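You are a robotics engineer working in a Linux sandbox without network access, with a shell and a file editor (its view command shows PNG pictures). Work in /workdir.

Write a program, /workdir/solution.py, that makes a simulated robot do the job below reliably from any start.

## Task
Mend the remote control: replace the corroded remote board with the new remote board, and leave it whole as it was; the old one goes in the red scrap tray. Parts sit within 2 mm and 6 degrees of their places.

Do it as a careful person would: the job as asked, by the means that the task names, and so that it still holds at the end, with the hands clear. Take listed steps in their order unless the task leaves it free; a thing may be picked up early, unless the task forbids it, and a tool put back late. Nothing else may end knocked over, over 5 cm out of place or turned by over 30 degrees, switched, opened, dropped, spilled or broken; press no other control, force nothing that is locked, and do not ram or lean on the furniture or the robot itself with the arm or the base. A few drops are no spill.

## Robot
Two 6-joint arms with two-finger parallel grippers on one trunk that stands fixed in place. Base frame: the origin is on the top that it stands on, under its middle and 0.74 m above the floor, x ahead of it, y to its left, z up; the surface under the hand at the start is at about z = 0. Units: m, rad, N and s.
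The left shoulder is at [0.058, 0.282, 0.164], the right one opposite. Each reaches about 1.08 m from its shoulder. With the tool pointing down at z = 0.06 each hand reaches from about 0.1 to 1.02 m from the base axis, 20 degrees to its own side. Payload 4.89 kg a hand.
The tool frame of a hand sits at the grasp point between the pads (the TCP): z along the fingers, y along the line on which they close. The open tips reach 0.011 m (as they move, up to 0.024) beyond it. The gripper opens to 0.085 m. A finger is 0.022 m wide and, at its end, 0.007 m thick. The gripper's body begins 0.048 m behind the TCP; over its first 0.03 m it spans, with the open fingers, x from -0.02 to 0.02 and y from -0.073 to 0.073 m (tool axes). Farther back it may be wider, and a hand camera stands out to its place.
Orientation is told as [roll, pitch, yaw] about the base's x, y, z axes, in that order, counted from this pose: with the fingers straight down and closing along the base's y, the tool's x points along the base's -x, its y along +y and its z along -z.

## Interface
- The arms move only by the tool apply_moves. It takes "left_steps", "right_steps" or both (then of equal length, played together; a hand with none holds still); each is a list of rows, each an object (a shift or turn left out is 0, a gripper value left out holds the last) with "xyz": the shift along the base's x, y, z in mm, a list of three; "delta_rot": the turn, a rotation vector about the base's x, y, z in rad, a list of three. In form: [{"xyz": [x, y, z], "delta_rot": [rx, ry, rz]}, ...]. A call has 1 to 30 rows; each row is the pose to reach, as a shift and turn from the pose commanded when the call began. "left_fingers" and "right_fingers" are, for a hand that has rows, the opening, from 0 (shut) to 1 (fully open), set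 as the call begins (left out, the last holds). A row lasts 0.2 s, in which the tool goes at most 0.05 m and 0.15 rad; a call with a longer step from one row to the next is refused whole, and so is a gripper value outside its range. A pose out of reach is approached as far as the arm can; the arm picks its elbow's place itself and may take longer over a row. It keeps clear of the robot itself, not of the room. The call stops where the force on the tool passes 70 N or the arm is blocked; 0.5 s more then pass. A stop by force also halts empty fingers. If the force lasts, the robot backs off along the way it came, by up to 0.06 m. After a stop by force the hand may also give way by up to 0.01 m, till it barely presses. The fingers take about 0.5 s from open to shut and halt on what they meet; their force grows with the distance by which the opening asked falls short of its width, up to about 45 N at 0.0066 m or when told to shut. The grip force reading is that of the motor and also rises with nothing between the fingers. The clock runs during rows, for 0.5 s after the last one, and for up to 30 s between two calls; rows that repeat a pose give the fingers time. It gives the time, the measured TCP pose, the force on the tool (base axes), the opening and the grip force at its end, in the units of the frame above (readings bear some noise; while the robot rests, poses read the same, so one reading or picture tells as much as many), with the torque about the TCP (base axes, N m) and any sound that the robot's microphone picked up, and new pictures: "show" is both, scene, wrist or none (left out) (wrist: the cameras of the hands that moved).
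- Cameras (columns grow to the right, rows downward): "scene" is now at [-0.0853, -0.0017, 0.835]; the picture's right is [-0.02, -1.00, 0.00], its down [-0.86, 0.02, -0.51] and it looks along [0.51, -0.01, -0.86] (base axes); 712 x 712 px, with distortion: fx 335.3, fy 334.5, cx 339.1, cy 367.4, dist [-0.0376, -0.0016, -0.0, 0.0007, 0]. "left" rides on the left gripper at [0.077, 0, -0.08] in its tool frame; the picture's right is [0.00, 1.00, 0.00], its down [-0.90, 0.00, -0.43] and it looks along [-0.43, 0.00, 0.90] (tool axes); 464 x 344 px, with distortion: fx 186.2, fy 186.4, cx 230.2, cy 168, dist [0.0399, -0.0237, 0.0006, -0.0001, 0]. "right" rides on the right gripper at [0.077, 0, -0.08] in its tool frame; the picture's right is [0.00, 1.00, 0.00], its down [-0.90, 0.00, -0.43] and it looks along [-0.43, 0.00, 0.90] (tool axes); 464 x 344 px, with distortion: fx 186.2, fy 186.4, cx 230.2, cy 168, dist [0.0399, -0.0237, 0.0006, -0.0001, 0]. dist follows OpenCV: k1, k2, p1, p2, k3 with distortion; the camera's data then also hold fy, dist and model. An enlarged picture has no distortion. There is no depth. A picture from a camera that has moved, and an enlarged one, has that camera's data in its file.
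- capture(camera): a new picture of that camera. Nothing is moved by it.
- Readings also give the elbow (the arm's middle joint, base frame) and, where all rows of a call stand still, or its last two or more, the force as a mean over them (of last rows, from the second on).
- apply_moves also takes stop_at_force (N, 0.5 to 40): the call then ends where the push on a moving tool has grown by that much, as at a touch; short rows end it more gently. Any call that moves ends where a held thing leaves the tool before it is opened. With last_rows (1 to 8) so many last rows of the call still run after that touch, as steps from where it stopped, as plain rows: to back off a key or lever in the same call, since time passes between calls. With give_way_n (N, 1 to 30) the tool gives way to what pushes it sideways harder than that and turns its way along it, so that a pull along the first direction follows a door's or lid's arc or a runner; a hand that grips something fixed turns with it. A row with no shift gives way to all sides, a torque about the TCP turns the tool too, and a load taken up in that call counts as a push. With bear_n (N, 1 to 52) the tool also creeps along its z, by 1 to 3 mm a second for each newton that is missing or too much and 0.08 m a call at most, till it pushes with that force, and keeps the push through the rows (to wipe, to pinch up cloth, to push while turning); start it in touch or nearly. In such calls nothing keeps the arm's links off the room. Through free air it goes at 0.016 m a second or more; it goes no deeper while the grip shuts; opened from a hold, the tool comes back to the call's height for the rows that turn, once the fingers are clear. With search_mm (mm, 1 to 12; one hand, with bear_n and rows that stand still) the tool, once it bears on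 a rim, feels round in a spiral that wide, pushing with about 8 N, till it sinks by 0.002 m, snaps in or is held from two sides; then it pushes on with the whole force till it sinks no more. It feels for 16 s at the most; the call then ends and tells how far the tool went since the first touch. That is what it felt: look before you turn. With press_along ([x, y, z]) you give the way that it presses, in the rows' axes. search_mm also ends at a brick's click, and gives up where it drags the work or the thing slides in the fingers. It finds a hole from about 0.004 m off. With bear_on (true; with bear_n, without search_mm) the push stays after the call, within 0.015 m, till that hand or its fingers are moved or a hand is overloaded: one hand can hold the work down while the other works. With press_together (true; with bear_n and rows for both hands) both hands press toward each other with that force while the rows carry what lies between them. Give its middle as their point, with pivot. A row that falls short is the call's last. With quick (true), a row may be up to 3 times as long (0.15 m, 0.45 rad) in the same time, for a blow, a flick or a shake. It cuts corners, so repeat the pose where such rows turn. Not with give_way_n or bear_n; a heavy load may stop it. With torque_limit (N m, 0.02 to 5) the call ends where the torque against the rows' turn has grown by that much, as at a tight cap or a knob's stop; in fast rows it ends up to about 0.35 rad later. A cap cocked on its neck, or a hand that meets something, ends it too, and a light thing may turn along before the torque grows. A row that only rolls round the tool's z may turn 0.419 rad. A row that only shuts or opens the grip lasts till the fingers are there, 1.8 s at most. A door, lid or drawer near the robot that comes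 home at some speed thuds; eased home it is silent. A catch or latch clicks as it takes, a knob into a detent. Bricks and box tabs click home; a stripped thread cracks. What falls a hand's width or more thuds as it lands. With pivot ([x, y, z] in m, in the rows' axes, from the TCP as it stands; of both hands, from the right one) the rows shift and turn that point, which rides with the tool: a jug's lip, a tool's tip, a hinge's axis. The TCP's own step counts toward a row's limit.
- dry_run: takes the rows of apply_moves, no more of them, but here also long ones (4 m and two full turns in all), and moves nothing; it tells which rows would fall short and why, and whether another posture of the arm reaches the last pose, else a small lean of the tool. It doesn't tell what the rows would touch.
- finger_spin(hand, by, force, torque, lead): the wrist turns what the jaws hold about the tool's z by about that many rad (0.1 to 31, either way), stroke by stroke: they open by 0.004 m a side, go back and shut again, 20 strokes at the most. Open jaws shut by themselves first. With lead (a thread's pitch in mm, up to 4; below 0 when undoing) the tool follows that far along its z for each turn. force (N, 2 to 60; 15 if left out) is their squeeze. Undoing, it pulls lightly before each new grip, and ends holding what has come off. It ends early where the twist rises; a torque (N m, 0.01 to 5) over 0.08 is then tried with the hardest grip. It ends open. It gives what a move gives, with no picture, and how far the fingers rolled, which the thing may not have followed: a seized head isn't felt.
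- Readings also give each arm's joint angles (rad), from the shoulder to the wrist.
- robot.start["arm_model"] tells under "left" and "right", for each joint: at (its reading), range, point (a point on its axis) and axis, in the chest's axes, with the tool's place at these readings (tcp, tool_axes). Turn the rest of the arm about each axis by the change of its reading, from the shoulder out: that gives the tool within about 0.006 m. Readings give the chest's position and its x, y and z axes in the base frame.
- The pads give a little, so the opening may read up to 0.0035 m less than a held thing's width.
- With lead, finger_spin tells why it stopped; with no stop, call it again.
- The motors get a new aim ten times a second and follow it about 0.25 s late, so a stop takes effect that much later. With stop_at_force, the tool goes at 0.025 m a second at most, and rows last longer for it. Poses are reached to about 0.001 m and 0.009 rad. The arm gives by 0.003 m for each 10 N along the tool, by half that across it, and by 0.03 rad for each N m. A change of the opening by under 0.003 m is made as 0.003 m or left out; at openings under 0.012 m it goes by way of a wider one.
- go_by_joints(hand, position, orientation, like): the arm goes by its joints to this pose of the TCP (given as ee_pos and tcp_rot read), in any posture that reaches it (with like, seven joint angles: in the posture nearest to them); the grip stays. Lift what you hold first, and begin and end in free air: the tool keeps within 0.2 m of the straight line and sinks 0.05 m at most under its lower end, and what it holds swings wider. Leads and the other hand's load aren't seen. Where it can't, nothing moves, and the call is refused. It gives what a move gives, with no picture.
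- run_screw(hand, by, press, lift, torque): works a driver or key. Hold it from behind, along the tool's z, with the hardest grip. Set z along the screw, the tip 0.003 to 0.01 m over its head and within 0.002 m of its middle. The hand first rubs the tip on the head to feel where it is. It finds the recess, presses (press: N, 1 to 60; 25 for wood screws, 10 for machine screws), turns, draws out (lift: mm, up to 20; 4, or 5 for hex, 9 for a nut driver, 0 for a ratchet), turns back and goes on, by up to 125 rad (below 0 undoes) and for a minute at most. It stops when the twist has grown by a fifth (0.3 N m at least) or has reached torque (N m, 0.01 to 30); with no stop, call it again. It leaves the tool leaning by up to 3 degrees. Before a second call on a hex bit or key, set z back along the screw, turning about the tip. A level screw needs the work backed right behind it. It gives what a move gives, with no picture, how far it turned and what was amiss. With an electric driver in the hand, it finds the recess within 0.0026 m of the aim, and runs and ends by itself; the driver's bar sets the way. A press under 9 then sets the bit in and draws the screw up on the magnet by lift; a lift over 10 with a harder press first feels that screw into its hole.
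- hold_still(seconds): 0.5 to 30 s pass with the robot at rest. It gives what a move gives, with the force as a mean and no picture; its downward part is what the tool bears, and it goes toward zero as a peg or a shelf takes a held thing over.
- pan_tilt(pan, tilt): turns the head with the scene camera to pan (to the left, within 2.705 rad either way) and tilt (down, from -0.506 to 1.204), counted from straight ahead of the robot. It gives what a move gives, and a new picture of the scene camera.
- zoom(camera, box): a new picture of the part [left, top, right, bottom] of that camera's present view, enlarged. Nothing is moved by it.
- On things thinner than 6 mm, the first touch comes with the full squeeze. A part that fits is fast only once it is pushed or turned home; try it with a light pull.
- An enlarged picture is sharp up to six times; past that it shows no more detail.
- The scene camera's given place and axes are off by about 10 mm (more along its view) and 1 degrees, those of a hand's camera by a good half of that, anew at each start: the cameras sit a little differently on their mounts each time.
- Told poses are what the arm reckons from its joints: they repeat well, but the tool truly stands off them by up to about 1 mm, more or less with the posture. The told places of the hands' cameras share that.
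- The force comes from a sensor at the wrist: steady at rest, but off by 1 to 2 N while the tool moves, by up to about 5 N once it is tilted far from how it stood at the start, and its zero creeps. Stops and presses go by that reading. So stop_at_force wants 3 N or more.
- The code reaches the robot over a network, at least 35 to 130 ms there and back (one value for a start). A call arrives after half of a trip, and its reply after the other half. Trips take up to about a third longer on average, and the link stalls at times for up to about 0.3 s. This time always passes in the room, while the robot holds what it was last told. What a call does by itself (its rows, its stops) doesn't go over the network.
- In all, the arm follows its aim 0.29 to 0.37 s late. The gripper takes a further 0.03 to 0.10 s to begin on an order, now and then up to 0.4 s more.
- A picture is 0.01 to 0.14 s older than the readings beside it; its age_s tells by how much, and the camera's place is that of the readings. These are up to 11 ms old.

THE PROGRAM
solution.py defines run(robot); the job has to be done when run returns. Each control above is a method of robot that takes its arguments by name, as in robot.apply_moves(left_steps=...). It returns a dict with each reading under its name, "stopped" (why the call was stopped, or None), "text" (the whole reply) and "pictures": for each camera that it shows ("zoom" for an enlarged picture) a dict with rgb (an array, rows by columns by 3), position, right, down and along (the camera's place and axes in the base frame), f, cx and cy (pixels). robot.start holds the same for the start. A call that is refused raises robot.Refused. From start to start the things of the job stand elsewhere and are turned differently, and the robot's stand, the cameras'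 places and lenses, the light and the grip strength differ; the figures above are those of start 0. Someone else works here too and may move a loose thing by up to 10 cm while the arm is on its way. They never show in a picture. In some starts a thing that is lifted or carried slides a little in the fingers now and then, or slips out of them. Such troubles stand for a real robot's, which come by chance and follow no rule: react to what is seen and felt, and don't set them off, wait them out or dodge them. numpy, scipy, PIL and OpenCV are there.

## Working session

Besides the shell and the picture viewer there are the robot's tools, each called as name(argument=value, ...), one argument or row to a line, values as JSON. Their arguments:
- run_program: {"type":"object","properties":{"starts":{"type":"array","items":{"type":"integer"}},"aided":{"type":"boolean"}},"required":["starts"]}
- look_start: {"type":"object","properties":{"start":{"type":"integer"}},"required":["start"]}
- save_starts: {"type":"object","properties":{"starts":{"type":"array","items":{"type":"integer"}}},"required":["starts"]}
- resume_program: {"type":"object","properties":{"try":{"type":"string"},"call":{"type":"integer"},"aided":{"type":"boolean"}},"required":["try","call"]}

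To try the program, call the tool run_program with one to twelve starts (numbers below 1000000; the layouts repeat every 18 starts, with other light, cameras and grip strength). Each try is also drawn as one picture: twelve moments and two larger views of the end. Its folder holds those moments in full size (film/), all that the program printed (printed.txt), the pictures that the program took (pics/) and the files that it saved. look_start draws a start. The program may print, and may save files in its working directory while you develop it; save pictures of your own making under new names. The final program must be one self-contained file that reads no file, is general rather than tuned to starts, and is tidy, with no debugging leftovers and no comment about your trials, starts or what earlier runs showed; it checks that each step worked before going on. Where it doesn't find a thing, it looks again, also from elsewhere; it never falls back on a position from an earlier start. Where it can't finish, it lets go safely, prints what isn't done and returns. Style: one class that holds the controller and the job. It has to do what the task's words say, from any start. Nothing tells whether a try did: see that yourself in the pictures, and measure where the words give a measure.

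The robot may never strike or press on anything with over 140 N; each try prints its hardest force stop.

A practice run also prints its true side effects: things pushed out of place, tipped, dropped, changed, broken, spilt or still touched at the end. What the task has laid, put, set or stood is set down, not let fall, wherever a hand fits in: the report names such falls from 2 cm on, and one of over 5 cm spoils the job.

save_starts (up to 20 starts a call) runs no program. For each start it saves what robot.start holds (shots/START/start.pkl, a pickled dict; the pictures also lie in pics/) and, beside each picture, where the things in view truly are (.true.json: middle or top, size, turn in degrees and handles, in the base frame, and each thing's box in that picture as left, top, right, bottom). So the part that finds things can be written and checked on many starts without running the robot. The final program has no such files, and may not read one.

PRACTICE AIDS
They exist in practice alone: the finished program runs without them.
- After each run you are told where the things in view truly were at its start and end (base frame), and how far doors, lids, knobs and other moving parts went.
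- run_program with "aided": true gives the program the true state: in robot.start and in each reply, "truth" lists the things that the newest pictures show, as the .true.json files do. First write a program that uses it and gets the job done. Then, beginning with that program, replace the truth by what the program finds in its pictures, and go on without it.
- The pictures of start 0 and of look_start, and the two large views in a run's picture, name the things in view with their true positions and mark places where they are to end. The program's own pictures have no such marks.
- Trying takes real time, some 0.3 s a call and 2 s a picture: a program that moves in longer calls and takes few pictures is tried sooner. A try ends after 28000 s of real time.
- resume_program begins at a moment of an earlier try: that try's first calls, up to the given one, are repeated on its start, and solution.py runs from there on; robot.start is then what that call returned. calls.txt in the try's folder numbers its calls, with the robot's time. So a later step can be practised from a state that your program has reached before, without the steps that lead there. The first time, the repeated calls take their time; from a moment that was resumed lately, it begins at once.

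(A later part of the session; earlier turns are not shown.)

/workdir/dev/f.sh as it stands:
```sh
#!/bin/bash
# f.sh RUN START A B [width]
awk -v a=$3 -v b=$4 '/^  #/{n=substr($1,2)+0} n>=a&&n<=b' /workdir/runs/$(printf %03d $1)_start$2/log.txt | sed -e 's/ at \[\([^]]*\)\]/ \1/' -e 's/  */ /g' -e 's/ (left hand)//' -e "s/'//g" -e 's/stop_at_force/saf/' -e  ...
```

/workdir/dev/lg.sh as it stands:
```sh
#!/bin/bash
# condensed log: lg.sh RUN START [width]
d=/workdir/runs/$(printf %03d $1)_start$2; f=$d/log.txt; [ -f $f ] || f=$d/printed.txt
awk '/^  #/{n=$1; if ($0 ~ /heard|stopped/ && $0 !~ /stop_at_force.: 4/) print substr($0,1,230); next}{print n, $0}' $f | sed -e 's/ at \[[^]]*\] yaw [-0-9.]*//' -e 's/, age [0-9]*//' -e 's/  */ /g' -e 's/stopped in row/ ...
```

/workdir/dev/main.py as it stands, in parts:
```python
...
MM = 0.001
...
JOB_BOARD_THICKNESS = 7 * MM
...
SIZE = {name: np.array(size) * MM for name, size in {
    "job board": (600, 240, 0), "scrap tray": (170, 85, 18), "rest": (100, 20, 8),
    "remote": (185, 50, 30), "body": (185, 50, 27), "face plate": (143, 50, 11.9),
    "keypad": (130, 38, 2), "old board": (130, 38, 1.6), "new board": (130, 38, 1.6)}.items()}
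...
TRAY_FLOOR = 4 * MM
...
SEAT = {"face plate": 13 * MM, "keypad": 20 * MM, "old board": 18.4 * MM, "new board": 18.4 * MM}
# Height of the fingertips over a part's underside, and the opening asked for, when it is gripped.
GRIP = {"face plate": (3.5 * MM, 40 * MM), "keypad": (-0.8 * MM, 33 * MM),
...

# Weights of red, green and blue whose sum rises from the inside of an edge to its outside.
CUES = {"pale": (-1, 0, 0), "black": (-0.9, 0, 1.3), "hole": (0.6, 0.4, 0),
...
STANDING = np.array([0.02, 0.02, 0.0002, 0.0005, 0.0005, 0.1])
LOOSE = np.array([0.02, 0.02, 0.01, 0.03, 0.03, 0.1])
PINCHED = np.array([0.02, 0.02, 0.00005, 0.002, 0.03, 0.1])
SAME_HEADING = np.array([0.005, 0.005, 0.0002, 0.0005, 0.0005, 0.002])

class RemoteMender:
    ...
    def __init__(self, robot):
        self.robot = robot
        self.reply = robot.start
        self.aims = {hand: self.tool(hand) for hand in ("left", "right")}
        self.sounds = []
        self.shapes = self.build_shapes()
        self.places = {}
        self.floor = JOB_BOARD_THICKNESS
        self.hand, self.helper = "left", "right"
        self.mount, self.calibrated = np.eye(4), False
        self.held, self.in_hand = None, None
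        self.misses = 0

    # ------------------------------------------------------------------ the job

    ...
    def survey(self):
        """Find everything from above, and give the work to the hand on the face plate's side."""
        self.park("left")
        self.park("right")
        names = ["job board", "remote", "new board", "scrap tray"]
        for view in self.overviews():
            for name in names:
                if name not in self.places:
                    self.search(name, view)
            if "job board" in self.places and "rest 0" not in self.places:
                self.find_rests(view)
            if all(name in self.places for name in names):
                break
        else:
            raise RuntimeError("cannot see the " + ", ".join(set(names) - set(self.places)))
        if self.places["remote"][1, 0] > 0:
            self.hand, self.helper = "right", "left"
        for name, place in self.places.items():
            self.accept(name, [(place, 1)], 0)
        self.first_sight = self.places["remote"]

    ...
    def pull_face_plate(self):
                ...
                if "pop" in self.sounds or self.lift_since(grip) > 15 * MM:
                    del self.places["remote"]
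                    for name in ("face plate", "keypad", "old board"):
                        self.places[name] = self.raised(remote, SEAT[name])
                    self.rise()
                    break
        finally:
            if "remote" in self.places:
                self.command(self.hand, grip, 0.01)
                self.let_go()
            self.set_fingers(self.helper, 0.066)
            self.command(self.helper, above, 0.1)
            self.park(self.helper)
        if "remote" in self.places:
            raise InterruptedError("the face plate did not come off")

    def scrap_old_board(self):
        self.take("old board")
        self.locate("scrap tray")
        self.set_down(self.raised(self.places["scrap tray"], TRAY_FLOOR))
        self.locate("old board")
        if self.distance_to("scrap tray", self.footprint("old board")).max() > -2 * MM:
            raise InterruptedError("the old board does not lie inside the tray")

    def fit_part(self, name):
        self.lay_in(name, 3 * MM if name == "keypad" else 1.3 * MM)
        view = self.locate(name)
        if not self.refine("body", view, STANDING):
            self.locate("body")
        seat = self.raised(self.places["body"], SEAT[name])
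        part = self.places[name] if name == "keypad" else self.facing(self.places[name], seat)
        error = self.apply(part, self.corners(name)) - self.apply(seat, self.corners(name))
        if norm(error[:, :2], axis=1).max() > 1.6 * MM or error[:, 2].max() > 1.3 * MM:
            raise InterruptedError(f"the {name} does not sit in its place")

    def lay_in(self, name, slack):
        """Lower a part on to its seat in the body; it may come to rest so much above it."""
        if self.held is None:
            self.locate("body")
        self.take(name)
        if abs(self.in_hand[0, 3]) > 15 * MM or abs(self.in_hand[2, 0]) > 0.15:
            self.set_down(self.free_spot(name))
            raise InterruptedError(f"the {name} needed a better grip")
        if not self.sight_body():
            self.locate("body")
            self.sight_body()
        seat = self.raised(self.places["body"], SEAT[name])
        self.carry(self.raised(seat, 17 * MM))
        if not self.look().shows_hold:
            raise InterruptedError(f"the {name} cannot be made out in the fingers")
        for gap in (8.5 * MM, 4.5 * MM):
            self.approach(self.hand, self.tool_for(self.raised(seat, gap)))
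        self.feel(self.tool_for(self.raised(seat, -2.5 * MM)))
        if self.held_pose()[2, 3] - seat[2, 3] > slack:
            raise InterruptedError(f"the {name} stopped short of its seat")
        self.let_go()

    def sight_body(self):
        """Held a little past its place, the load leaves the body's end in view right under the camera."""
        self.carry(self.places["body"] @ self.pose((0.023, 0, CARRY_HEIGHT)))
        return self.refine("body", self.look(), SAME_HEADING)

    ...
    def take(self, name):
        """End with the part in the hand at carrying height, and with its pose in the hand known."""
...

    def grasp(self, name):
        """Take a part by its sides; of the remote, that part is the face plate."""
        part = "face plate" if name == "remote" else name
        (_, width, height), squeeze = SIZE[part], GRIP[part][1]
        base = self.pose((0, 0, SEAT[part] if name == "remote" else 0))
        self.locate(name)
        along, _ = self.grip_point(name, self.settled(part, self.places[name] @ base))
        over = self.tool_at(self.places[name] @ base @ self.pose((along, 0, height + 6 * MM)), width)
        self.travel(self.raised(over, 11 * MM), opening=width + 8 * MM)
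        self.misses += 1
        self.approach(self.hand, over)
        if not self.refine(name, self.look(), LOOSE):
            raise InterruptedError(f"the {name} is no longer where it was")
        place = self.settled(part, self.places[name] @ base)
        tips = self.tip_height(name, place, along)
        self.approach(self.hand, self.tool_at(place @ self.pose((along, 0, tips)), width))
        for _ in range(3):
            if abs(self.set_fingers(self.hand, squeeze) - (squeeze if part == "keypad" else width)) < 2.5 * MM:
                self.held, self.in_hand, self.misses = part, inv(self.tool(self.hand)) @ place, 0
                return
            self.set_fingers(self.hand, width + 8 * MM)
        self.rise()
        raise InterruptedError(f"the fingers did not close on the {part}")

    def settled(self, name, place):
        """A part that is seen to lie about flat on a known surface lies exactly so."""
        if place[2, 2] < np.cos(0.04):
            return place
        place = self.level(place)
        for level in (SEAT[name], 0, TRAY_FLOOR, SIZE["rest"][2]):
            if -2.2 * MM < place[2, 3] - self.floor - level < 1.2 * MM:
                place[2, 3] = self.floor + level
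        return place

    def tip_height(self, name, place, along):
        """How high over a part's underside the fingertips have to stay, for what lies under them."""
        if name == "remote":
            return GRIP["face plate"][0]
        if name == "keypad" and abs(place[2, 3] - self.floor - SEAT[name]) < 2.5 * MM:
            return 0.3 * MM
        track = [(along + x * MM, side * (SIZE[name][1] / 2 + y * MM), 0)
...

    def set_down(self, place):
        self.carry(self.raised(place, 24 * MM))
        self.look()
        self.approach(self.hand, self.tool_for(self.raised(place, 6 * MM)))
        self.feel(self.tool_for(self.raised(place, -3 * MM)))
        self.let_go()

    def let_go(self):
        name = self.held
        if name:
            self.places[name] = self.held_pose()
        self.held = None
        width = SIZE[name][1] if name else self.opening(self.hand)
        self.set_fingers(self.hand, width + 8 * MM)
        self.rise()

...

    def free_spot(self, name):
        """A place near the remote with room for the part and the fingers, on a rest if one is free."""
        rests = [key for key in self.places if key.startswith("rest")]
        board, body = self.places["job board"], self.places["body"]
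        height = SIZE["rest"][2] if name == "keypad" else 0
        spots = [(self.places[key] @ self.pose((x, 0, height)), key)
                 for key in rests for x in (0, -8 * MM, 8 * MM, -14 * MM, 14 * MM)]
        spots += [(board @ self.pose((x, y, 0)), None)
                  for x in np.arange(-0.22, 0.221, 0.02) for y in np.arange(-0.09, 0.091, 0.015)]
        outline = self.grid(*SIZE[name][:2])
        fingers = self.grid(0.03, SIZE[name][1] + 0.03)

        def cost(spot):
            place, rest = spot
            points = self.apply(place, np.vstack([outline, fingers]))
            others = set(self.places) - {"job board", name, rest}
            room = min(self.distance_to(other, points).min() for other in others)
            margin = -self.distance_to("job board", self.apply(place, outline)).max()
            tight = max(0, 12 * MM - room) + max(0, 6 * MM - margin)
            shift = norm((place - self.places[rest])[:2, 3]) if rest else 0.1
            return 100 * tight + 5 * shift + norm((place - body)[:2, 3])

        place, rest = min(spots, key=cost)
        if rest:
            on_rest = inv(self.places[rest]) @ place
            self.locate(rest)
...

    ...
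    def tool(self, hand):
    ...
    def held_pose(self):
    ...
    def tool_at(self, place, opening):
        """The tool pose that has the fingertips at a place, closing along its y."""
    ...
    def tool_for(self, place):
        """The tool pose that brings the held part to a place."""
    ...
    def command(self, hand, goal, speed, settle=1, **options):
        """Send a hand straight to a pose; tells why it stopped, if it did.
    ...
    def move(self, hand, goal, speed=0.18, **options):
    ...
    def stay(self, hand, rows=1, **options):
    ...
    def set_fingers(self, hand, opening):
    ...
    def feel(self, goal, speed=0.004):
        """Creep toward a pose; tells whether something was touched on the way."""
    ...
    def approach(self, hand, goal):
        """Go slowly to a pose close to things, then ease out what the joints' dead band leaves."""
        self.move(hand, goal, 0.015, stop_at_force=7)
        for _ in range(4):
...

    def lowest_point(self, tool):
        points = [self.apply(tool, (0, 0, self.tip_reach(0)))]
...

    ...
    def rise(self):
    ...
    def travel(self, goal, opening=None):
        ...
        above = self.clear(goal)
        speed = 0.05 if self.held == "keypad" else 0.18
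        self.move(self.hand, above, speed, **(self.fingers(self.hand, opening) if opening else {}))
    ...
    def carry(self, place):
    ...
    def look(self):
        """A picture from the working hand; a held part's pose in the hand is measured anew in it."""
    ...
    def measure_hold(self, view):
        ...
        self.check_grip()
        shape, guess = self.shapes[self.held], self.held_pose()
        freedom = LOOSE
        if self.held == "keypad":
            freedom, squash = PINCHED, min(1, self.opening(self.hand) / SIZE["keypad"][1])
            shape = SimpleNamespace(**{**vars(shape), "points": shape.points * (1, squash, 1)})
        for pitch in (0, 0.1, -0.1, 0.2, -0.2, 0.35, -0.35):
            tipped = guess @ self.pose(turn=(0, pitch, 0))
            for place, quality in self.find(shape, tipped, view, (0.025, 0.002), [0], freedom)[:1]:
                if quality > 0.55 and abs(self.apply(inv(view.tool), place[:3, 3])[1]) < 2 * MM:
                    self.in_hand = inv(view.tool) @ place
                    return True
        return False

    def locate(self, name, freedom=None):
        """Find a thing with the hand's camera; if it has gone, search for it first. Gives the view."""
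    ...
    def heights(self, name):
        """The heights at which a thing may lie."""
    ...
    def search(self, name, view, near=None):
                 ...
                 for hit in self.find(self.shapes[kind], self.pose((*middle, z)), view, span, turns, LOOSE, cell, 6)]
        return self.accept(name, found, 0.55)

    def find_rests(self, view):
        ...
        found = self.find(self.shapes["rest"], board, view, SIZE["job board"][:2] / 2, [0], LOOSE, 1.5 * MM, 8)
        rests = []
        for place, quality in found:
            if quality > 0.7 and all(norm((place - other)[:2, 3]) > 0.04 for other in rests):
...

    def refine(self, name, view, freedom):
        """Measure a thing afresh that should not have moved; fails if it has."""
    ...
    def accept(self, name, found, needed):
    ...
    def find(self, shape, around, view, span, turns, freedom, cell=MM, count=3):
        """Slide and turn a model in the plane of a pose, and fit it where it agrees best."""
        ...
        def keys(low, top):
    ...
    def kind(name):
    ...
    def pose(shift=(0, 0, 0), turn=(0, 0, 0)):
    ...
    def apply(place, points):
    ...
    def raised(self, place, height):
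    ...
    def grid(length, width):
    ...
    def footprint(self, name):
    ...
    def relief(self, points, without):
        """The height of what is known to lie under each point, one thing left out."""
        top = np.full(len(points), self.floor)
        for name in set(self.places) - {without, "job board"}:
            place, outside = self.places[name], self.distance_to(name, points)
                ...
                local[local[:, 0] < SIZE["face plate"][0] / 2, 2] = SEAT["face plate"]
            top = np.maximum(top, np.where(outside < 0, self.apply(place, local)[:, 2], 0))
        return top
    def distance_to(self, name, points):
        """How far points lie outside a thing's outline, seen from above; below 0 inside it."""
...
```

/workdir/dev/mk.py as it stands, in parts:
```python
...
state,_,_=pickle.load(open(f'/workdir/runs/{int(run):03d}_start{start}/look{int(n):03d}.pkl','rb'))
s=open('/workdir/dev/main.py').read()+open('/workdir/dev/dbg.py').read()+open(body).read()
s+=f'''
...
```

View /workdir/pics/s.png

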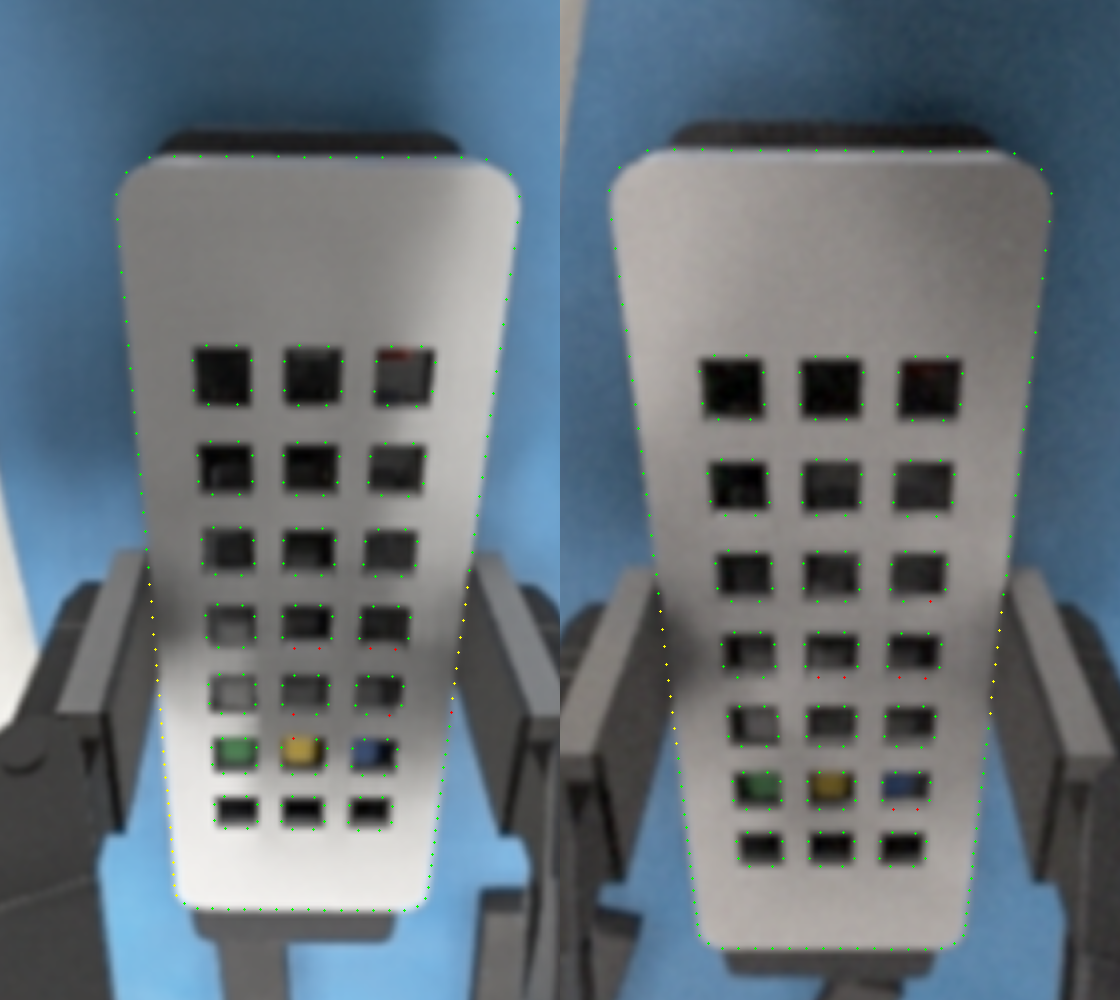

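```bash
cd /workdir/dev; cat > /tmp/p1.py <<'E'
s=open('/workdir/dev/main.py').read()
def rep(a,b,n=1):
    global s
    assert s.count(a)==n,(a,s.count(a))
    s=s.replace(a,b)
def between(a,b,new):
    global s
    i=s.index(a); j=s.index(b,i); s=s[:i]+new+s[j:]

between('# Height of the fingertips over','# Weights of red','''# How a part is gripped: the width between the faces that are held, the height of the fingertips
# over its underside, and the opening asked for. The soft keypad is held by its outer keys.
GRIP = {name: np.array(grip) * MM for name, grip in {
    "face plate": (50, 3.5, 40), "keypad": (31.4, 4, 17),
    "old board": (38, -4, 34), "new board": (38, -4, 34)}.items()}
KEY_PITCH = 14.5 * MM
FINGER_ROOM = 8 * MM

''')
rep('PINCHED = np.array([0.02, 0.02, 0.00005, 0.002, 0.03, 0.1])\n','LEANING = np.array([0.02, 0.02, 0.01, 0.3, 0.15, 0.1])\n')
rep('''        self.misses = 0

    # ---''','''        self.misses, self.shallow = 0, False

    # ---''')
between('    def scrap_old_board','    def fit_part','''    def scrap_old_board(self):
        if self.held is None and self.in_tray():
            return
        self.take("old board")
        self.locate("scrap tray")
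        self.set_down(self.raised(self.places["scrap tray"], TRAY_FLOOR))
        if not self.in_tray():
            raise InterruptedError("the old board does not lie inside the tray")

    def in_tray(self):
        self.track("scrap tray", self.locate("old board"))
        outside = self.distance_to("scrap tray", self.footprint("old board")).max()
        return outside < -2 * MM and self.footprint("old board")[:, 2].max() < self.floor + TRAY_FLOOR + 5 * MM

''')
between('    def lay_in','    def sight_body','''    def lay_in(self, name, slack):
        """Lower a part on to its seat in the body; it may come to rest so much above it."""
        if self.held is None:
            self.locate("body")
        self.take(name)
        if not self.sight_body():
            self.locate("body")
            self.sight_body()
        seat = self.raised(self.places["body"], SEAT[name])
        self.carry(self.raised(seat, 17 * MM))
        seen = self.look().shows_hold
        if not seen or abs(self.in_hand[0, 3]) > 25 * MM or norm(self.in_hand[2, :2]) > 0.15:
            self.set_down(self.free_spot(name))
            raise InterruptedError(f"the {name} needed a better grip")
        for gap in (8.5 * MM, 4.5 * MM):
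            self.approach(self.hand, self.tool_for(self.raised(seat, gap)))
        self.feel(self.tool_for(self.raised(seat, -2.5 * MM)))
        if self.held_pose()[2, 3] - seat[2, 3] > slack:
            raise InterruptedError(f"the {name} stopped short of its seat")
        self.let_go()

''')
between('    def grasp(self','    def set_down','''    def grasp(self, name):
        """Take a part by its sides; of the remote, that part is the face plate."""
        part = "face plate" if name == "remote" else name
        width, depth, squeeze = GRIP[part]
        self.locate(name)
        along = self.grip_point(name)
        if along is None or self.misses % 4 == 3 and name != "remote":
            self.misses += 1
            self.drag_clear(name)
            raise InterruptedError(f"the {name} had to be drawn clear first")
        over = self.tool_at(self.lying(name) @ self.pose((along, 0, SIZE[part][2] + 6 * MM)), width)
        self.travel(self.raised(over, 11 * MM), opening=width + FINGER_ROOM)
        self.misses += 1
        self.approach(self.hand, over)
        if not self.refine(name, self.look(), LOOSE):
            raise InterruptedError(f"the {name} is no longer where it was")
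        place, tips = self.lying(name), self.tip_height(name, along)
        grip = self.tool_at(place @ self.pose((along, 0, tips)), width)
        self.shallow = depth < 0 and tips > -2 * MM
        if self.shallow:
            self.approach(self.hand, self.raised(grip, 2 * MM))
            self.feel(self.raised(grip, -3 * MM))
        else:
            self.approach(self.hand, grip)
        opening = self.set_fingers(self.hand, squeeze)
        if not self.gripping() or opening > width + 2.5 * MM:
            self.let_go(width)
            raise InterruptedError(f"the fingers did not close on the {part}")
        self.held, self.in_hand, self.misses = part, inv(self.tool(self.hand)) @ place, 0

    def lying(self, name):
        """The pose of the part to be gripped. Seen about flat on a known surface, it lies exactly so."""
        if name == "remote":
            return self.raised(self.level(self.places[name]), SEAT["face plate"])
        if self.places[name][2, 2] < np.cos(0.05):
            return self.places[name]
        place = self.level(self.places[name])
        for level in (SEAT[name], 0, TRAY_FLOOR, SIZE["rest"][2], -JOB_BOARD_THICKNESS):
            if -2.2 * MM < place[2, 3] - self.floor - level < 1.2 * MM:
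                place[2, 3] = self.floor + level
        return place

    def tip_height(self, name, along):
        """How high over a part's underside the fingertips have to stay, for what lies under them."""
        if name == "remote":
            return GRIP["face plate"][1]
        width, depth, _ = GRIP[name]
        points = self.apply(self.lying(name), [
            (along + x * MM, side * (width / 2 + y * MM), 0)
            for x in (-12, -6, 0, 6, 12) for y in (1, 4, 8, 12) for side in (-1, 1)])
        return max(depth, (self.relief(points, name) - points[:, 2]).max() + 0.3 * MM)

    def grip_point(self, name):
        """Where along a part the fingers have room, if anywhere. After a miss, the next best point."""
        steps = np.array([0, -1, 1, -2, 2, -3, 3])
        points = (steps[:6] + 0.5) * KEY_PITCH if name == "keypad" else steps * 12 * MM
        highest = 7 * MM if name in ("remote", "face plate", "keypad") else 1.5 * MM
        points = [along for along in points if self.tip_height(name, along) < highest]
        return points[self.misses // 2 % len(points)] if points else None

    def drag_clear(self, name):
        """Press on a part with shut fingers and draw it to where it lies flat, with room beside it."""
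        place = self.lying(name)
        length, width, height = SIZE[name]
        outline = self.footprint(name)
        needed = np.vstack([self.apply(self.level(place), self.grid(*size))
                            for size in ((length + 8 * MM, width + 8 * MM), (0.04, width + 0.036))])

        def cost(shift):
            blocked = max((self.relief(outline + part * shift, name) - outline[:, 2] > 3 * MM).mean()
                          for part in (0.2, 0.4, 0.6, 0.8))
            ground = self.relief(needed + shift, name)
            return 3 * blocked + np.mean(np.abs(ground - np.median(ground)) > MM) + 0.5 * norm(shift)

        shift = min((far * np.array([np.cos(angle), np.sin(angle), 0])
                     for far in np.arange(0.02, 0.13, 0.015) for angle in np.arange(24) * np.pi / 12), key=cost)
        top = self.tool_at(self.level(place @ self.pose((0, 0, height))), 0)
        self.travel(self.raised(top, 16 * MM), opening=0)
        if self.feel(self.raised(top, -10 * MM)):
            self.command(self.hand, self.pose(shift) @ self.aims[self.hand], 0.012, bear_n=4)
            self.places[name] = self.pose(shift) @ place
        self.rise()

''')
between('    def let_go','    def free_spot','''    def let_go(self, width=None):
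        if self.held:
            self.places[self.held], width = self.held_pose(), GRIP[self.held][0]
        self.held = None
        self.set_fingers(self.hand, width + FINGER_ROOM)
        self.rise()

    def gripping(self):
        if self.reply[f"{self.hand}_grip_force"] < 3:
            self.stay(self.hand)
        return self.reply[f"{self.hand}_grip_force"] >= 3

    def check_grip(self):
        if not self.gripping():
            name, place = self.held, self.level(self.held_pose())
            place[2, 3] = self.floor
            self.places[name], self.held = place, None
            raise InterruptedError(f"the {name} slipped out of the fingers")

''')
rep('''                self.command(self.hand, grip, 0.01)
                self.let_go()
''','''                self.command(self.hand, grip, 0.01)
                self.let_go(GRIP["face plate"][0])
''')
between('        self.move(hand, goal, 0.015, stop_at_force=7)','    def lowest_point','''        unloaded = np.array(self.reply[f"{hand}_force"])
        self.move(hand, goal, 0.015, stop_at_force=7)
        for _ in range(4):
            if norm(self.reply[f"{hand}_force"] - unloaded) > 4:
                raise InterruptedError("the hand met something on its way")
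            error = (self.tool(hand) - goal)[:3, 3]
            if np.abs(error).max() < 0.45 * MM:
                break
            self.aims[hand] = self.pose(0.5 * error) @ self.aims[hand]
            self.move(hand, goal)

''')
rep('speed = 0.05 if self.held == "keypad" else 0.18','speed = 0.18 if self.held is None else 0.04 if self.shallow else 0.1')
between('        shape, guess = self.shapes[self.held], self.held_pose()','    def locate','''        shape, guess = self.shapes[self.held], self.held_pose()
        if self.held == "keypad":
            squash = min(1, self.opening(self.hand) / GRIP["keypad"][0])
            shape = SimpleNamespace(**{**vars(shape), "points": shape.points * (1, squash, 1)})
        found = self.find(shape, guess, view, (0.025, 0.002), [0], LOOSE)
        found += self.find_leaning(shape, found, view, (0.025, 0.002), [0])
        for place, quality in sorted(found, key=lambda hit: -hit[1]):
            if quality > 0.55 and abs(self.apply(inv(view.tool), place[:3, 3])[1]) < 2 * MM:
                self.in_hand = inv(view.tool) @ place
                return True
        return False

''')
rep('''        return self.accept(name, found, 0.55)
''','''        return self.accept(name, found + self.find_fallen(name, found, view), 0.55)
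''')
between('        rests = []\n','    def refine','''        taken = [self.places["new board"]]
        for place, quality in found:
            if quality > 0.7 and all(norm((place - other)[:2, 3]) > 0.06 for other in taken):
                taken.append(place)
        self.places.update({f"rest {index}": place.copy() for index, place in enumerate(taken)})

    def track(self, name, view, freedom=None):
        """Find a thing within a few centimetres of where it is thought to be."""
        if freedom is None:
            freedom = LOOSE if name in GRIP else STANDING
        guess, found = self.level(self.places[name]), []
        own = [] if freedom is STANDING else [guess[2, 3]]
        for z in own + self.heights(name):
            guess[2, 3] = z
            found += self.find(self.shapes[self.kind(name)], guess, view, (0.03, 0.03),
                               np.arange(-3, 4) * 0.025, freedom)
            if max(quality for _, quality in found) > 0.8:
                break
        return self.accept(name, found + self.find_fallen(name, found, view), 0.6)

    def find_fallen(self, name, found, view):
        """More fits of a loose part, which may have come to lean on something."""
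        if name not in GRIP:
            return []
        return self.find_leaning(self.shapes[name], found, view, (0.012, 0.012), [-0.04, 0, 0.04])

    def find_leaning(self, shape, found, view, span, turns):
        """Where no fit so far is good, more fits that begin from the best one, tipped this way and that."""
        guess, quality = max(found, key=lambda hit: hit[1])
        if quality > 0.8:
            return []
        tips = [(roll, 0) for roll in (0.2, -0.2, 0.5, -0.5)] + [(0, pitch) for pitch in (0.1, -0.1, 0.25, -0.25)]
        return [(place, quality - 0.04) for tip in tips for place, quality in self.find(
            shape, guess @ self.pose(turn=(*tip, 0)), view, span, turns, LEANING, count=2)]

''')
rep('''            if "job board" in self.places and "rest 0" not in self.places:
                self.find_rests(view)
            if all(name in self.places for name in names):
                break
''','''            if all(name in self.places for name in names):
                self.find_rests(view)
                break
''')
rep('''        top = np.full(len(points), self.floor)
''','''        top = self.floor - JOB_BOARD_THICKNESS * (self.distance_to("job board", points) > 4 * MM)
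''')
rep("top = np.maximum(top, np.where(outside < 0, self.apply(place, local)[:, 2], 0))","top = np.where(outside < 0, np.maximum(top, self.apply(place, local)[:, 2]), top)")
open('/workdir/dev/main.py','w').write(s)
E
python3 /tmp/p1.py && grep -n "settled\|PINCHED" main.py; python3 -c "import main"; cd ..; cat dev/main.py dev/dbg.py > solution.py
```

```text
(no output)
```

```bash
cd /workdir; python3 - <<'E'
s=open('/workdir/dev/main.py').read()
a='''        if along is None or self.misses % 4 == 3 and name != "remote":
'''
b='''        seated = name == "remote" or self.distance_to("body", self.footprint(name)).max() < 0
        if along is None or (self.misses % 4 == 3 and not seated):
'''
assert a in s
open('/workdir/dev/main.py','w').write(s.replace(a,b))
E
cat dev/main.py dev/dbg.py > solution.py
```

```text
(no output)
```

run_program(
  starts=[1,10,11,12,15,2],
  aided=true,
)

```text
start 1: the program ran to its end; ended at 432 s after 259 calls; force stops 0; side effects: none; picture: runs/031_start1/film.png
truly, at the start (base frame, m): remote body middle [0.338, 0.059, 0.02], turned -130.0 degrees; new remote board middle [0.386, -0.205, 0.016], turned -98.0 degrees; rubber keypad middle [0.351, 0.075, 0.032], turned -130.0 degrees; face plate middle [0.351, 0.075, 0.026], turned -130.0 degrees; red scrap tray top [0.381, 0.22, 0.011], turned 82.0 degrees; remote control leaflet middle [0.625, 0.015, 0.133], turned -90.0 degrees; scrap tray middle [0.381, 0.22, 0.016], turned -98.0 degrees; job board middle [0.341, 0.014, 0.008], turned -98.0 degrees
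truly, at the end (base frame, m): remote body middle [0.337, 0.059, 0.02], turned -130.0 degrees; new remote board middle [0.35, 0.074, 0.026], turned -130.0 degrees; rubber keypad middle [0.35, 0.075, 0.032], turned -130.0 degrees; face plate middle [0.35, 0.075, 0.026], turned -131.0 degrees; corroded remote board middle [0.381, 0.22, 0.012], turned -8.0 degrees; red scrap tray top [0.381, 0.22, 0.011], turned 82.0 degrees; blue t-shirt middle [0.503, 0.652, 0.046], its own corners (two of the hem, then the upper outer ends) [[0.461, 0.553, 0.002], [0.479, 0.585, 0.001], [0.543, 0.555, 0.03], [0.529, 0.555, 0.004]], the middle of its top edge [0.525, 0.71, 0.079], 13% lying open; scrap tray middle [0.381, 0.22, 0.016], turned -98.0 degrees
The remote is mended, and the old board is in the scrap tray.

start 10: the program ran to its end; ended at 454 s after 283 calls; force stops 0; side effects: none; picture: runs/031_start10/film.png
truly, at the start (base frame, m): remote body middle [0.328, 0.01, 0.02], turned -87.0 degrees; new remote board middle [0.427, -0.192, 0.016], turned -91.0 degrees; rubber keypad middle [0.327, 0.03, 0.032], turned -87.0 degrees; face plate middle [0.327, 0.03, 0.026], turned -87.0 degrees; red scrap tray top [0.367, 0.228, 0.011], turned 89.0 degrees; remote control leaflet middle [0.616, -0.061, 0.133], turned -90.0 degrees; scrap tray middle [0.367, 0.228, 0.016], turned -91.0 degrees; job board middle [0.354, 0.019, 0.008], turned -91.0 degrees
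truly, at the end (base frame, m): remote body middle [0.327, 0.01, 0.02], turned -87.0 degrees; new remote board middle [0.326, 0.031, 0.026], turned -87.0 degrees; rubber keypad middle [0.326, 0.03, 0.032], turned -87.0 degrees; face plate middle [0.326, 0.03, 0.026], turned -87.0 degrees; corroded remote board middle [0.367, 0.228, 0.012], turned -1.0 degrees; red scrap tray top [0.367, 0.228, 0.011], turned 89.0 degrees; blue t-shirt middle [0.504, 0.651, 0.046], its own corners (two of the hem, then the upper outer ends) [[0.461, 0.553, 0.002], [0.48, 0.585, 0.001], [0.544, 0.555, 0.03], [0.529, 0.555, 0.004]], the middle of its top edge [0.525, 0.71, 0.079], 13% lying open; scrap tray middle [0.367, 0.228, 0.016], turned -91.0 degrees
Trying again to take the keypad out: the keypad slipped out of the fingers.
The remote is mended, and the old board is in the scrap tray.

start 11: the program ran to its end; ended at 407 s after 261 calls; force stops 0; side effects: none; picture: runs/031_start11/film.png
truly, at the start (base frame, m): remote body middle [0.296, -0.051, 0.02], turned -83.0 degrees; new remote board middle [0.422, -0.212, 0.016], turned -90.0 degrees; rubber keypad middle [0.294, -0.031, 0.032], turned -83.0 degrees; face plate middle [0.294, -0.031, 0.026], turned -83.0 degrees; red scrap tray top [0.356, 0.208, 0.011], turned 90.0 degrees; remote control leaflet middle [0.61, -0.071, 0.133], turned -88.0 degrees; scrap tray middle [0.356, 0.208, 0.016], turned -90.0 degrees; job board middle [0.347, -0.002, 0.008], turned -90.0 degrees
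truly, at the end (base frame, m): remote body middle [0.292, -0.053, 0.02], turned -82.0 degrees; new remote board middle [0.289, -0.033, 0.026], turned -82.0 degrees; rubber keypad middle [0.288, -0.032, 0.032], turned -82.0 degrees; face plate middle [0.289, -0.033, 0.026], turned -82.0 degrees; corroded remote board middle [0.357, 0.208, 0.012], turned 1.0 degrees; red scrap tray top [0.356, 0.208, 0.011], turned 90.0 degrees; blue t-shirt middle [0.504, 0.651, 0.046], its own corners (two of the hem, then the upper outer ends) [[0.461, 0.553, 0.002], [0.48, 0.585, 0.001], [0.544, 0.555, 0.03], [0.529, 0.555, 0.004]], the middle of its top edge [0.525, 0.71, 0.079], 13% lying open; scrap tray middle [0.356, 0.208, 0.016], turned -90.0 degrees
The remote is mended, and the old board is in the scrap tray.

start 12: the program ran to its end; ended at 224 s after 140 calls; force stops 0; side effects: none; picture: runs/031_start12/film.png
truly, at the start (base frame, m): remote body middle [0.335, -0.053, 0.02], turned -66.0 degrees; new remote board middle [0.442, -0.197, 0.016], turned -85.0 degrees; rubber keypad middle [0.326, -0.035, 0.032], turned -66.0 degrees; face plate middle [0.326, -0.035, 0.026], turned -66.0 degrees; red scrap tray top [0.344, 0.216, 0.011], turned 95.0 degrees; remote control leaflet middle [0.62, 0.07, 0.133], turned -91.0 degrees; scrap tray middle [0.344, 0.216, 0.016], turned -85.0 degrees; job board middle [0.35, 0.006, 0.008], turned -85.0 degrees
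truly, at the end (base frame, m): remote body middle [0.395, -0.007, 0.02], turned -85.0 degrees; new remote board middle [0.442, -0.197, 0.016], turned -85.0 degrees; rubber keypad middle [0.395, 0.001, 0.035], turned -86.0 degrees; face plate middle [0.293, -0.209, 0.013], turned -86.0 degrees; corroded remote board middle [0.394, 0.014, 0.026], turned -85.0 degrees; red scrap tray top [0.344, 0.216, 0.011], turned 95.0 degrees; blue t-shirt middle [0.504, 0.651, 0.046], its own corners (two of the hem, then the upper outer ends) [[0.461, 0.553, 0.002], [0.48, 0.585, 0.001], [0.544, 0.555, 0.03], [0.529, 0.555, 0.004]], the middle of its top edge [0.525, 0.71, 0.079], 13% lying open; scrap tray middle [0.344, 0.216, 0.016], turned -85.0 degrees; remote control leaflet middle [0.62, 0.07, 0.133], turned -91.0 degrees
Trying again to take the keypad out: stopped in row 3 (left hand): the force on the tool changed by as much as
Trying again to take the keypad out: stopped in row 5 (left hand): the force on the tool changed by as much as
Trying again to take the keypad out: stopped in row 4 (left hand): the force on the tool changed by as much as
Trying again to take the keypad out: stopped in row 4 (left hand): the force on the tool changed by as much as
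Trying again to take the keypad out: stopped in row 4 (left hand): the force on the tool changed by as much as
Trying again to take the keypad out: stopped in row 4 (left hand): the force on the tool changed by as much as
Trying again to take the keypad out: stopped in row 4 (left hand): the force on the tool changed by as much as
Trying again to take the keypad out: stopped in row 4 (left hand): the force on the tool changed by as much as
Trying again to take the keypad out: stopped in row 4 (left hand): the force on the tool changed by as much as
Trying again to take the keypad out: stopped in row 4 (left hand): the force on the tool changed by as much as
Trying again to take the keypad out: stopped in row 5 (left hand): the force on the tool changed by as much as
Trying again to take the keypad out: stopped in row 5 (left hand): the force on the tool changed by as much as
Stopped: could not take the keypad out.

start 15: the program ran to its end; ended at 410 s after 268 calls; force stops 0; side effects: none; picture: runs/031_start15/film.png
truly, at the start (base frame, m): remote body middle [0.324, 0.004, 0.02], turned -123.0 degrees; new remote board middle [0.405, -0.195, 0.016], turned -95.0 degrees; rubber keypad middle [0.334, 0.02, 0.032], turned -123.0 degrees; face plate middle [0.334, 0.02, 0.026], turned -123.0 degrees; red scrap tray top [0.376, 0.229, 0.011], turned 85.0 degrees; remote control leaflet middle [0.617, 0.009, 0.133], turned -93.0 degrees; scrap tray middle [0.376, 0.229, 0.016], turned -95.0 degrees
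truly, at the end (base frame, m): remote body middle [0.324, 0.004, 0.02], turned -123.0 degrees; new remote board middle [0.335, 0.02, 0.026], turned -123.0 degrees; rubber keypad middle [0.335, 0.021, 0.032], turned -123.0 degrees; face plate middle [0.335, 0.021, 0.026], turned -123.0 degrees; corroded remote board middle [0.376, 0.228, 0.012], turned -5.0 degrees; red scrap tray top [0.376, 0.229, 0.011], turned 85.0 degrees; blue t-shirt middle [0.504, 0.651, 0.046], its own corners (two of the hem, then the upper outer ends) [[0.461, 0.553, 0.002], [0.48, 0.585, 0.001], [0.544, 0.555, 0.03], [0.529, 0.555, 0.004]], the middle of its top edge [0.525, 0.71, 0.079], 13% lying open; scrap tray middle [0.376, 0.229, 0.016], turned -95.0 degrees
The remote is mended, and the old board is in the scrap tray.

start 2: the program ran to its end; ended at 435 s after 280 calls; force stops 0; side effects: none; picture: runs/031_start2/film.png
truly, at the start (base frame, m): remote body middle [0.237, 0.112, 0.02], turned -45.0 degrees; new remote board middle [0.338, -0.135, 0.016], turned -87.0 degrees; rubber keypad middle [0.223, 0.126, 0.032], turned -45.0 degrees; face plate middle [0.223, 0.126, 0.026], turned -45.0 degrees; red scrap tray top [0.252, 0.281, 0.011], turned 93.0 degrees; remote control leaflet middle [0.516, 0.052, 0.133], turned -88.0 degrees; blue t-shirt middle [0.403, 0.702, 0.046], its own corners (two of the hem, then the upper outer ends) [[0.361, 0.603, 0.002], [0.379, 0.635, 0.001], [0.443, 0.605, 0.03], [0.429, 0.605, 0.004]], the middle of its top edge [0.425, 0.76, 0.079], 13% lying open; job board middle [0.253, 0.071, 0.008], turned -87.0 degrees
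truly, at the end (base frame, m): remote body middle [0.24, 0.113, 0.02], turned -45.0 degrees; new remote board middle [0.225, 0.127, 0.026], turned -45.0 degrees; rubber keypad middle [0.225, 0.127, 0.032], turned -45.0 degrees; face plate middle [0.226, 0.127, 0.026], turned -45.0 degrees; corroded remote board middle [0.253, 0.281, 0.012], turned 4.0 degrees; red scrap tray top [0.252, 0.281, 0.011], turned 93.0 degrees; blue t-shirt middle [0.403, 0.702, 0.046], its own corners (two of the hem, then the upper outer ends) [[0.361, 0.603, 0.002], [0.379, 0.635, 0.001], [0.443, 0.605, 0.03], [0.429, 0.605, 0.004]], the middle of its top edge [0.425, 0.76, 0.079], 13% lying open; scrap tray middle [0.252, 0.281, 0.016], turned -87.0 degrees
Trying again to snap the face plate on: the hand met something on its way.
The remote is mended, and the old board is in the scrap tray.
```

```bash
cd /workdir; dev/lg.sh 31 12 170 | sed -n '/take the face/,$p' | head -24; dev/f.sh 31 12 62 92 170 | grep "#"
```

```text
#31 ===== take the face plate off
#34 ACCEPT [0.93, 0.24, 0.19] remote tilt 0.0 | ERR xy [-0.8 1.2] z -0.3 yaw 0.6 (tilt 0)
#39 ACCEPT [0.94, 0.29, 0.24] remote tilt 0.2 | ERR xy [-0.9 1.4] z -0.5 yaw 0.5 (tilt 0)
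 #46 81s l n5 [0.3259, -0.0333, 0.0502] [-0.002, 0.0, -1.14] F[-1.1, 0.1, -0.3] w0.05 g28.7 ['heard: pop']
#52 HOLD [ 0.9 0.2 24.7 -6.7 -2.1 0.7] face plate tilt 0.2 | ERR xy [-0.3 1.6] z -0.3 yaw 0.6 (tilt 0)
#54 NOHOLD [ 0.9 0.2 24.7 -6.7 -2.1 0.7] face plate tilt 0.1 | ERR xy [0.1 2.4] z -0.2 yaw 0.2 (tilt 0)
#54 ACCEPT [0.97, 0.33, 0.24] rest 1 tilt 0.0
#57 HOLD [ 0.2 -0.4 24.9 -8.4 2.6 1.6] face plate tilt 0.3 | ERR xy [-0.5 1.8] z -0.2 yaw 0.6 (tilt 0)
#68 ACCEPT [0.99, 0.29, 0.29] face plate tilt 0.4 | ERR xy [-0.5 0.9] z -0.8 yaw 0.7 (tilt 0)
#68 ===== take the keypad out
#72 ACCEPT [1.0, 0.25, 0.19] keypad tilt 0.1 | ERR xy [-0. 1.4] z -0.5 yaw 0.5 (tilt 0)
#77 ACCEPT [0.97, 0.33, 0.23] keypad tilt 0.2 | ERR xy [-0.1 1.7] z -0.4 yaw 0.6 (tilt 0)
#85 HOLD [ 6.4 0.1 29. -4.4 -3.9 -2.2] keypad tilt 0.2 | ERR xy [-0.4 0.4] z 0.1 yaw 0.6 (tilt 0)
#89 HOLD [ 5.9 -0.3 31.2 -2.3 -18.7 -3.7] keypad tilt 1.0 | ERR xy [-0.8 0.1] z -0.4 yaw 0.1 (tilt 1)
 #90 151s l n7 [0.3946, 0.0049, 0.0593] [-0.016, 0.014, -1.485] F[-0.8, -0.3, 1.6] w0.0196 g10.4 {'stop_at_force': 7} [' 3
#90 Trying again to take the keypad out:  3
#92 HOLD [ 9.4 -0.6 24.7 8.7 38.3 -9.5] keypad tilt 3.3 | ERR xy [-0.6 3.9] z 5.6 yaw 0.4 (tilt 1)
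 #94 157s l n5 [0.3948, 0.0031, 0.0589] [0.0, -0.024, -1.494] F[-0.6, -0.6, 1.2] w0.0196 g10.7 {'stop_at_force': 7} [' 5
#94 Trying again to take the keypad out:  5
#96 HOLD [ 12.8 -1. 19.4 43.1 109.4 -19.1] keypad tilt 5.4 | ERR xy [-1.2 7.7] z 10.5 yaw 1.4 (tilt 1)
 #98 163s l n5 [0.3946, 0.0012, 0.0594] [0.033, -0.092, -1.506] F[-0.3, -0.3, 0.7] w0.0196 g10.5 {'stop_at_force': 7} [' 4
#98 Trying again to take the keypad out:  4
#100 HOLD [ 16.3 -1.4 14. 42.3 141.9 -20.5] keypad tilt 2.9 | ERR xy [-2.5 12.1] z 17.1 yaw 1.0 (tilt 3)
 #102 168s l n6 [0.3949, -0.0024, 0.0592] [0.038, -0.124, -1.508] F[0.1, 0.2, 0.9] w0.0196 g10.9 {'stop_at_force': 7} [' 4
 #62 109s l n2 [0.2929 -0.208 0.038] [-0.007 -0.007 -1.489] F[-0.5 -0.1 -0.2] w0.05 g29.0 
 #63 112s l n13 [0.293 -0.2082 0.0311] [-0.003 0.0 -1.489] F[-0.9 -0.1 0.9] w0.05 g29.3 {saf: 4} [row 12: F
 #64 114s l n4 [0.293 -0.2082 0.0311] [-0.003 0.0 -1.489] F[-1.0 0.0 0.9] w0.058 g0.0 {left_fingers: 0.68} 
 #65 116s l n8 [0.293 -0.2086 0.0798] [-0.003 0.0 -1.489] F[-0.7 0.3 -0.4] w0.058 g0.0 
 #66 117s l n2 [0.2942 -0.2278 0.0795] [-0.003 0.0 -1.489] F[-0.5 0.1 -0.5] w0.0853 g0.1 {left_fingers: 1.0} 
 #67 119s l n4 [0.2942 -0.228 0.0697] [-0.005 0.0 -1.489] F[-0.9 -0.2 0.3] w0.0853 g0.1 {saf: 7} 
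 #68 120s l n1 [0.2942 -0.228 0.0698] [-0.005 0.0 -1.489] F[-1.0 -0.4 0.4] w0.0853 g0.0 {show: wrist} 
 #69 121s l n3 [0.2942 -0.2279 0.0791] [-0.003 0.0 -1.489] F[-0.8 0.1 -0.2] w0.0853 g0.1 
 #70 123s l n7 [0.3341 -0.0511 0.0794] [-0.005 0.0 -1.143] F[-0.7 -1.0 0.2] w0.0853 g0.0 {left_fingers: 1.0} 
 #71 124s l n3 [0.3338 -0.0513 0.0692] [-0.003 0.002 -1.145] F[-0.3 0.4 0.2] w0.0853 g0.0 {saf: 7} 
 #72 125s l n1 [0.3339 -0.0513 0.0693] [-0.003 0.0 -1.143] F[-0.3 0.0 0.1] w0.0853 g0.0 {show: wrist} 
 #73 127s l n3 [0.3339 -0.0512 0.0797] [-0.003 0.0 -1.143] F[-1.1 -0.1 -1.1] w0.0853 g0.0 
 #74 128s l n2 [0.3287 -0.0398 0.0795] [-0.002 -0.002 -1.143] F[-0.6 -0.5 -0.1] w0.0396 g0.2 {left_fingers: 0.462} 
 #75 130s l n4 [0.3287 -0.0402 0.069] [-0.002 -0.002 -1.143] F[-0.7 0.6 0.4] w0.0396 g0.1 {saf: 7} 
 #76 131s l n5 [0.3289 -0.0405 0.0578] [-0.002 -0.002 -1.143] F[-1.3 -0.1 0.6] w0.0396 g0.1 {saf: 7} 
 #77 132s l n1 [0.3289 -0.0405 0.058] [-0.002 -0.002 -1.143] F[-0.6 -0.3 0.5] w0.0396 g0.1 {show: wrist} 
 #78 134s l n3 [0.3291 -0.0394 0.0538] [-0.002 -0.002 -1.143] F[-0.5 0.5 0.1] w0.0396 g0.1 {saf: 7} 
 #79 135s l n2 [0.329 -0.0406 0.0535] [-0.002 -0.002 -1.143] F[-0.3 0.0 0.1] w0.0396 g0.1 
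 #80 136s l n2 [0.329 -0.0406 0.0535] [-0.002 -0.002 -1.143] F[-0.7 0.0 -0.1] w0.0396 g0.0 
 #81 137s l n2 [0.329 -0.0396 0.0549] [-0.002 -0.002 -1.143] F[-0.7 -0.2 0.0] w0.0396 g0.1 
 #82 138s l n2 [0.329 -0.0396 0.0549] [-0.002 -0.002 -1.143] F[-0.4 -0.5 0.3] w0.0396 g0.0 
 #83 140s l n4 [0.3289 -0.0395 0.0555] [-0.004 -0.002 -1.143] F[-1.4 0.3 2.4] w0.0216 g19.7 {left_fingers: 0.199} 
 #84 141s l n4 [0.3283 -0.0394 0.0722] [-0.004 0.0 -1.145] F[-0.8 -0.1 -1.5] w0.0224 g19.5 
 #85 142s l n1 [0.3283 -0.0394 0.0721] [-0.004 0.0 -1.143] F[-0.2 -0.1 -1.9] w0.0216 g19.5 {show: wrist} 
 #86 144s l n2 [0.3285 -0.0393 0.0739] [-0.004 0.0 -1.145] F[-0.6 -0.1 -1.7] w0.0224 g19.0 
 #87 146s l n7 [0.3945 0.005 0.0746] [-0.016 0.012 -1.485] F[-0.4 -0.7 -1.4] w0.022 g19.5 
 #88 149s l n5 [0.3945 0.0051 0.0597] [-0.018 0.011 -1.485] F[-1.3 0.3 1.6] w0.0196 g10.6 {saf: 7} 
 #89 150s l n1 [0.3945 0.005 0.0597] [-0.018 0.011 -1.485] F[-1.2 0.1 1.5] w0.0196 g10.2 {show: wrist} 
 #90 151s l n7 [0.3946 0.0049 0.0593] [-0.016 0.014 -1.485] F[-0.8 -0.3 1.6] w0.0196 g10.4 {saf: 7} [row 3: F
 #91 153s l n4 [0.3943 0.0054 0.0762] [-0.016 0.014 -1.485] F[-0.8 0.5 -1.2] w0.0196 g10.6 
 #92 154s l n1 [0.3943 0.0053 0.0762] [-0.016 0.014 -1.485] F[-1.0 0.6 -1.3] w0.0196 g10.9 {show: wrist} 
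```

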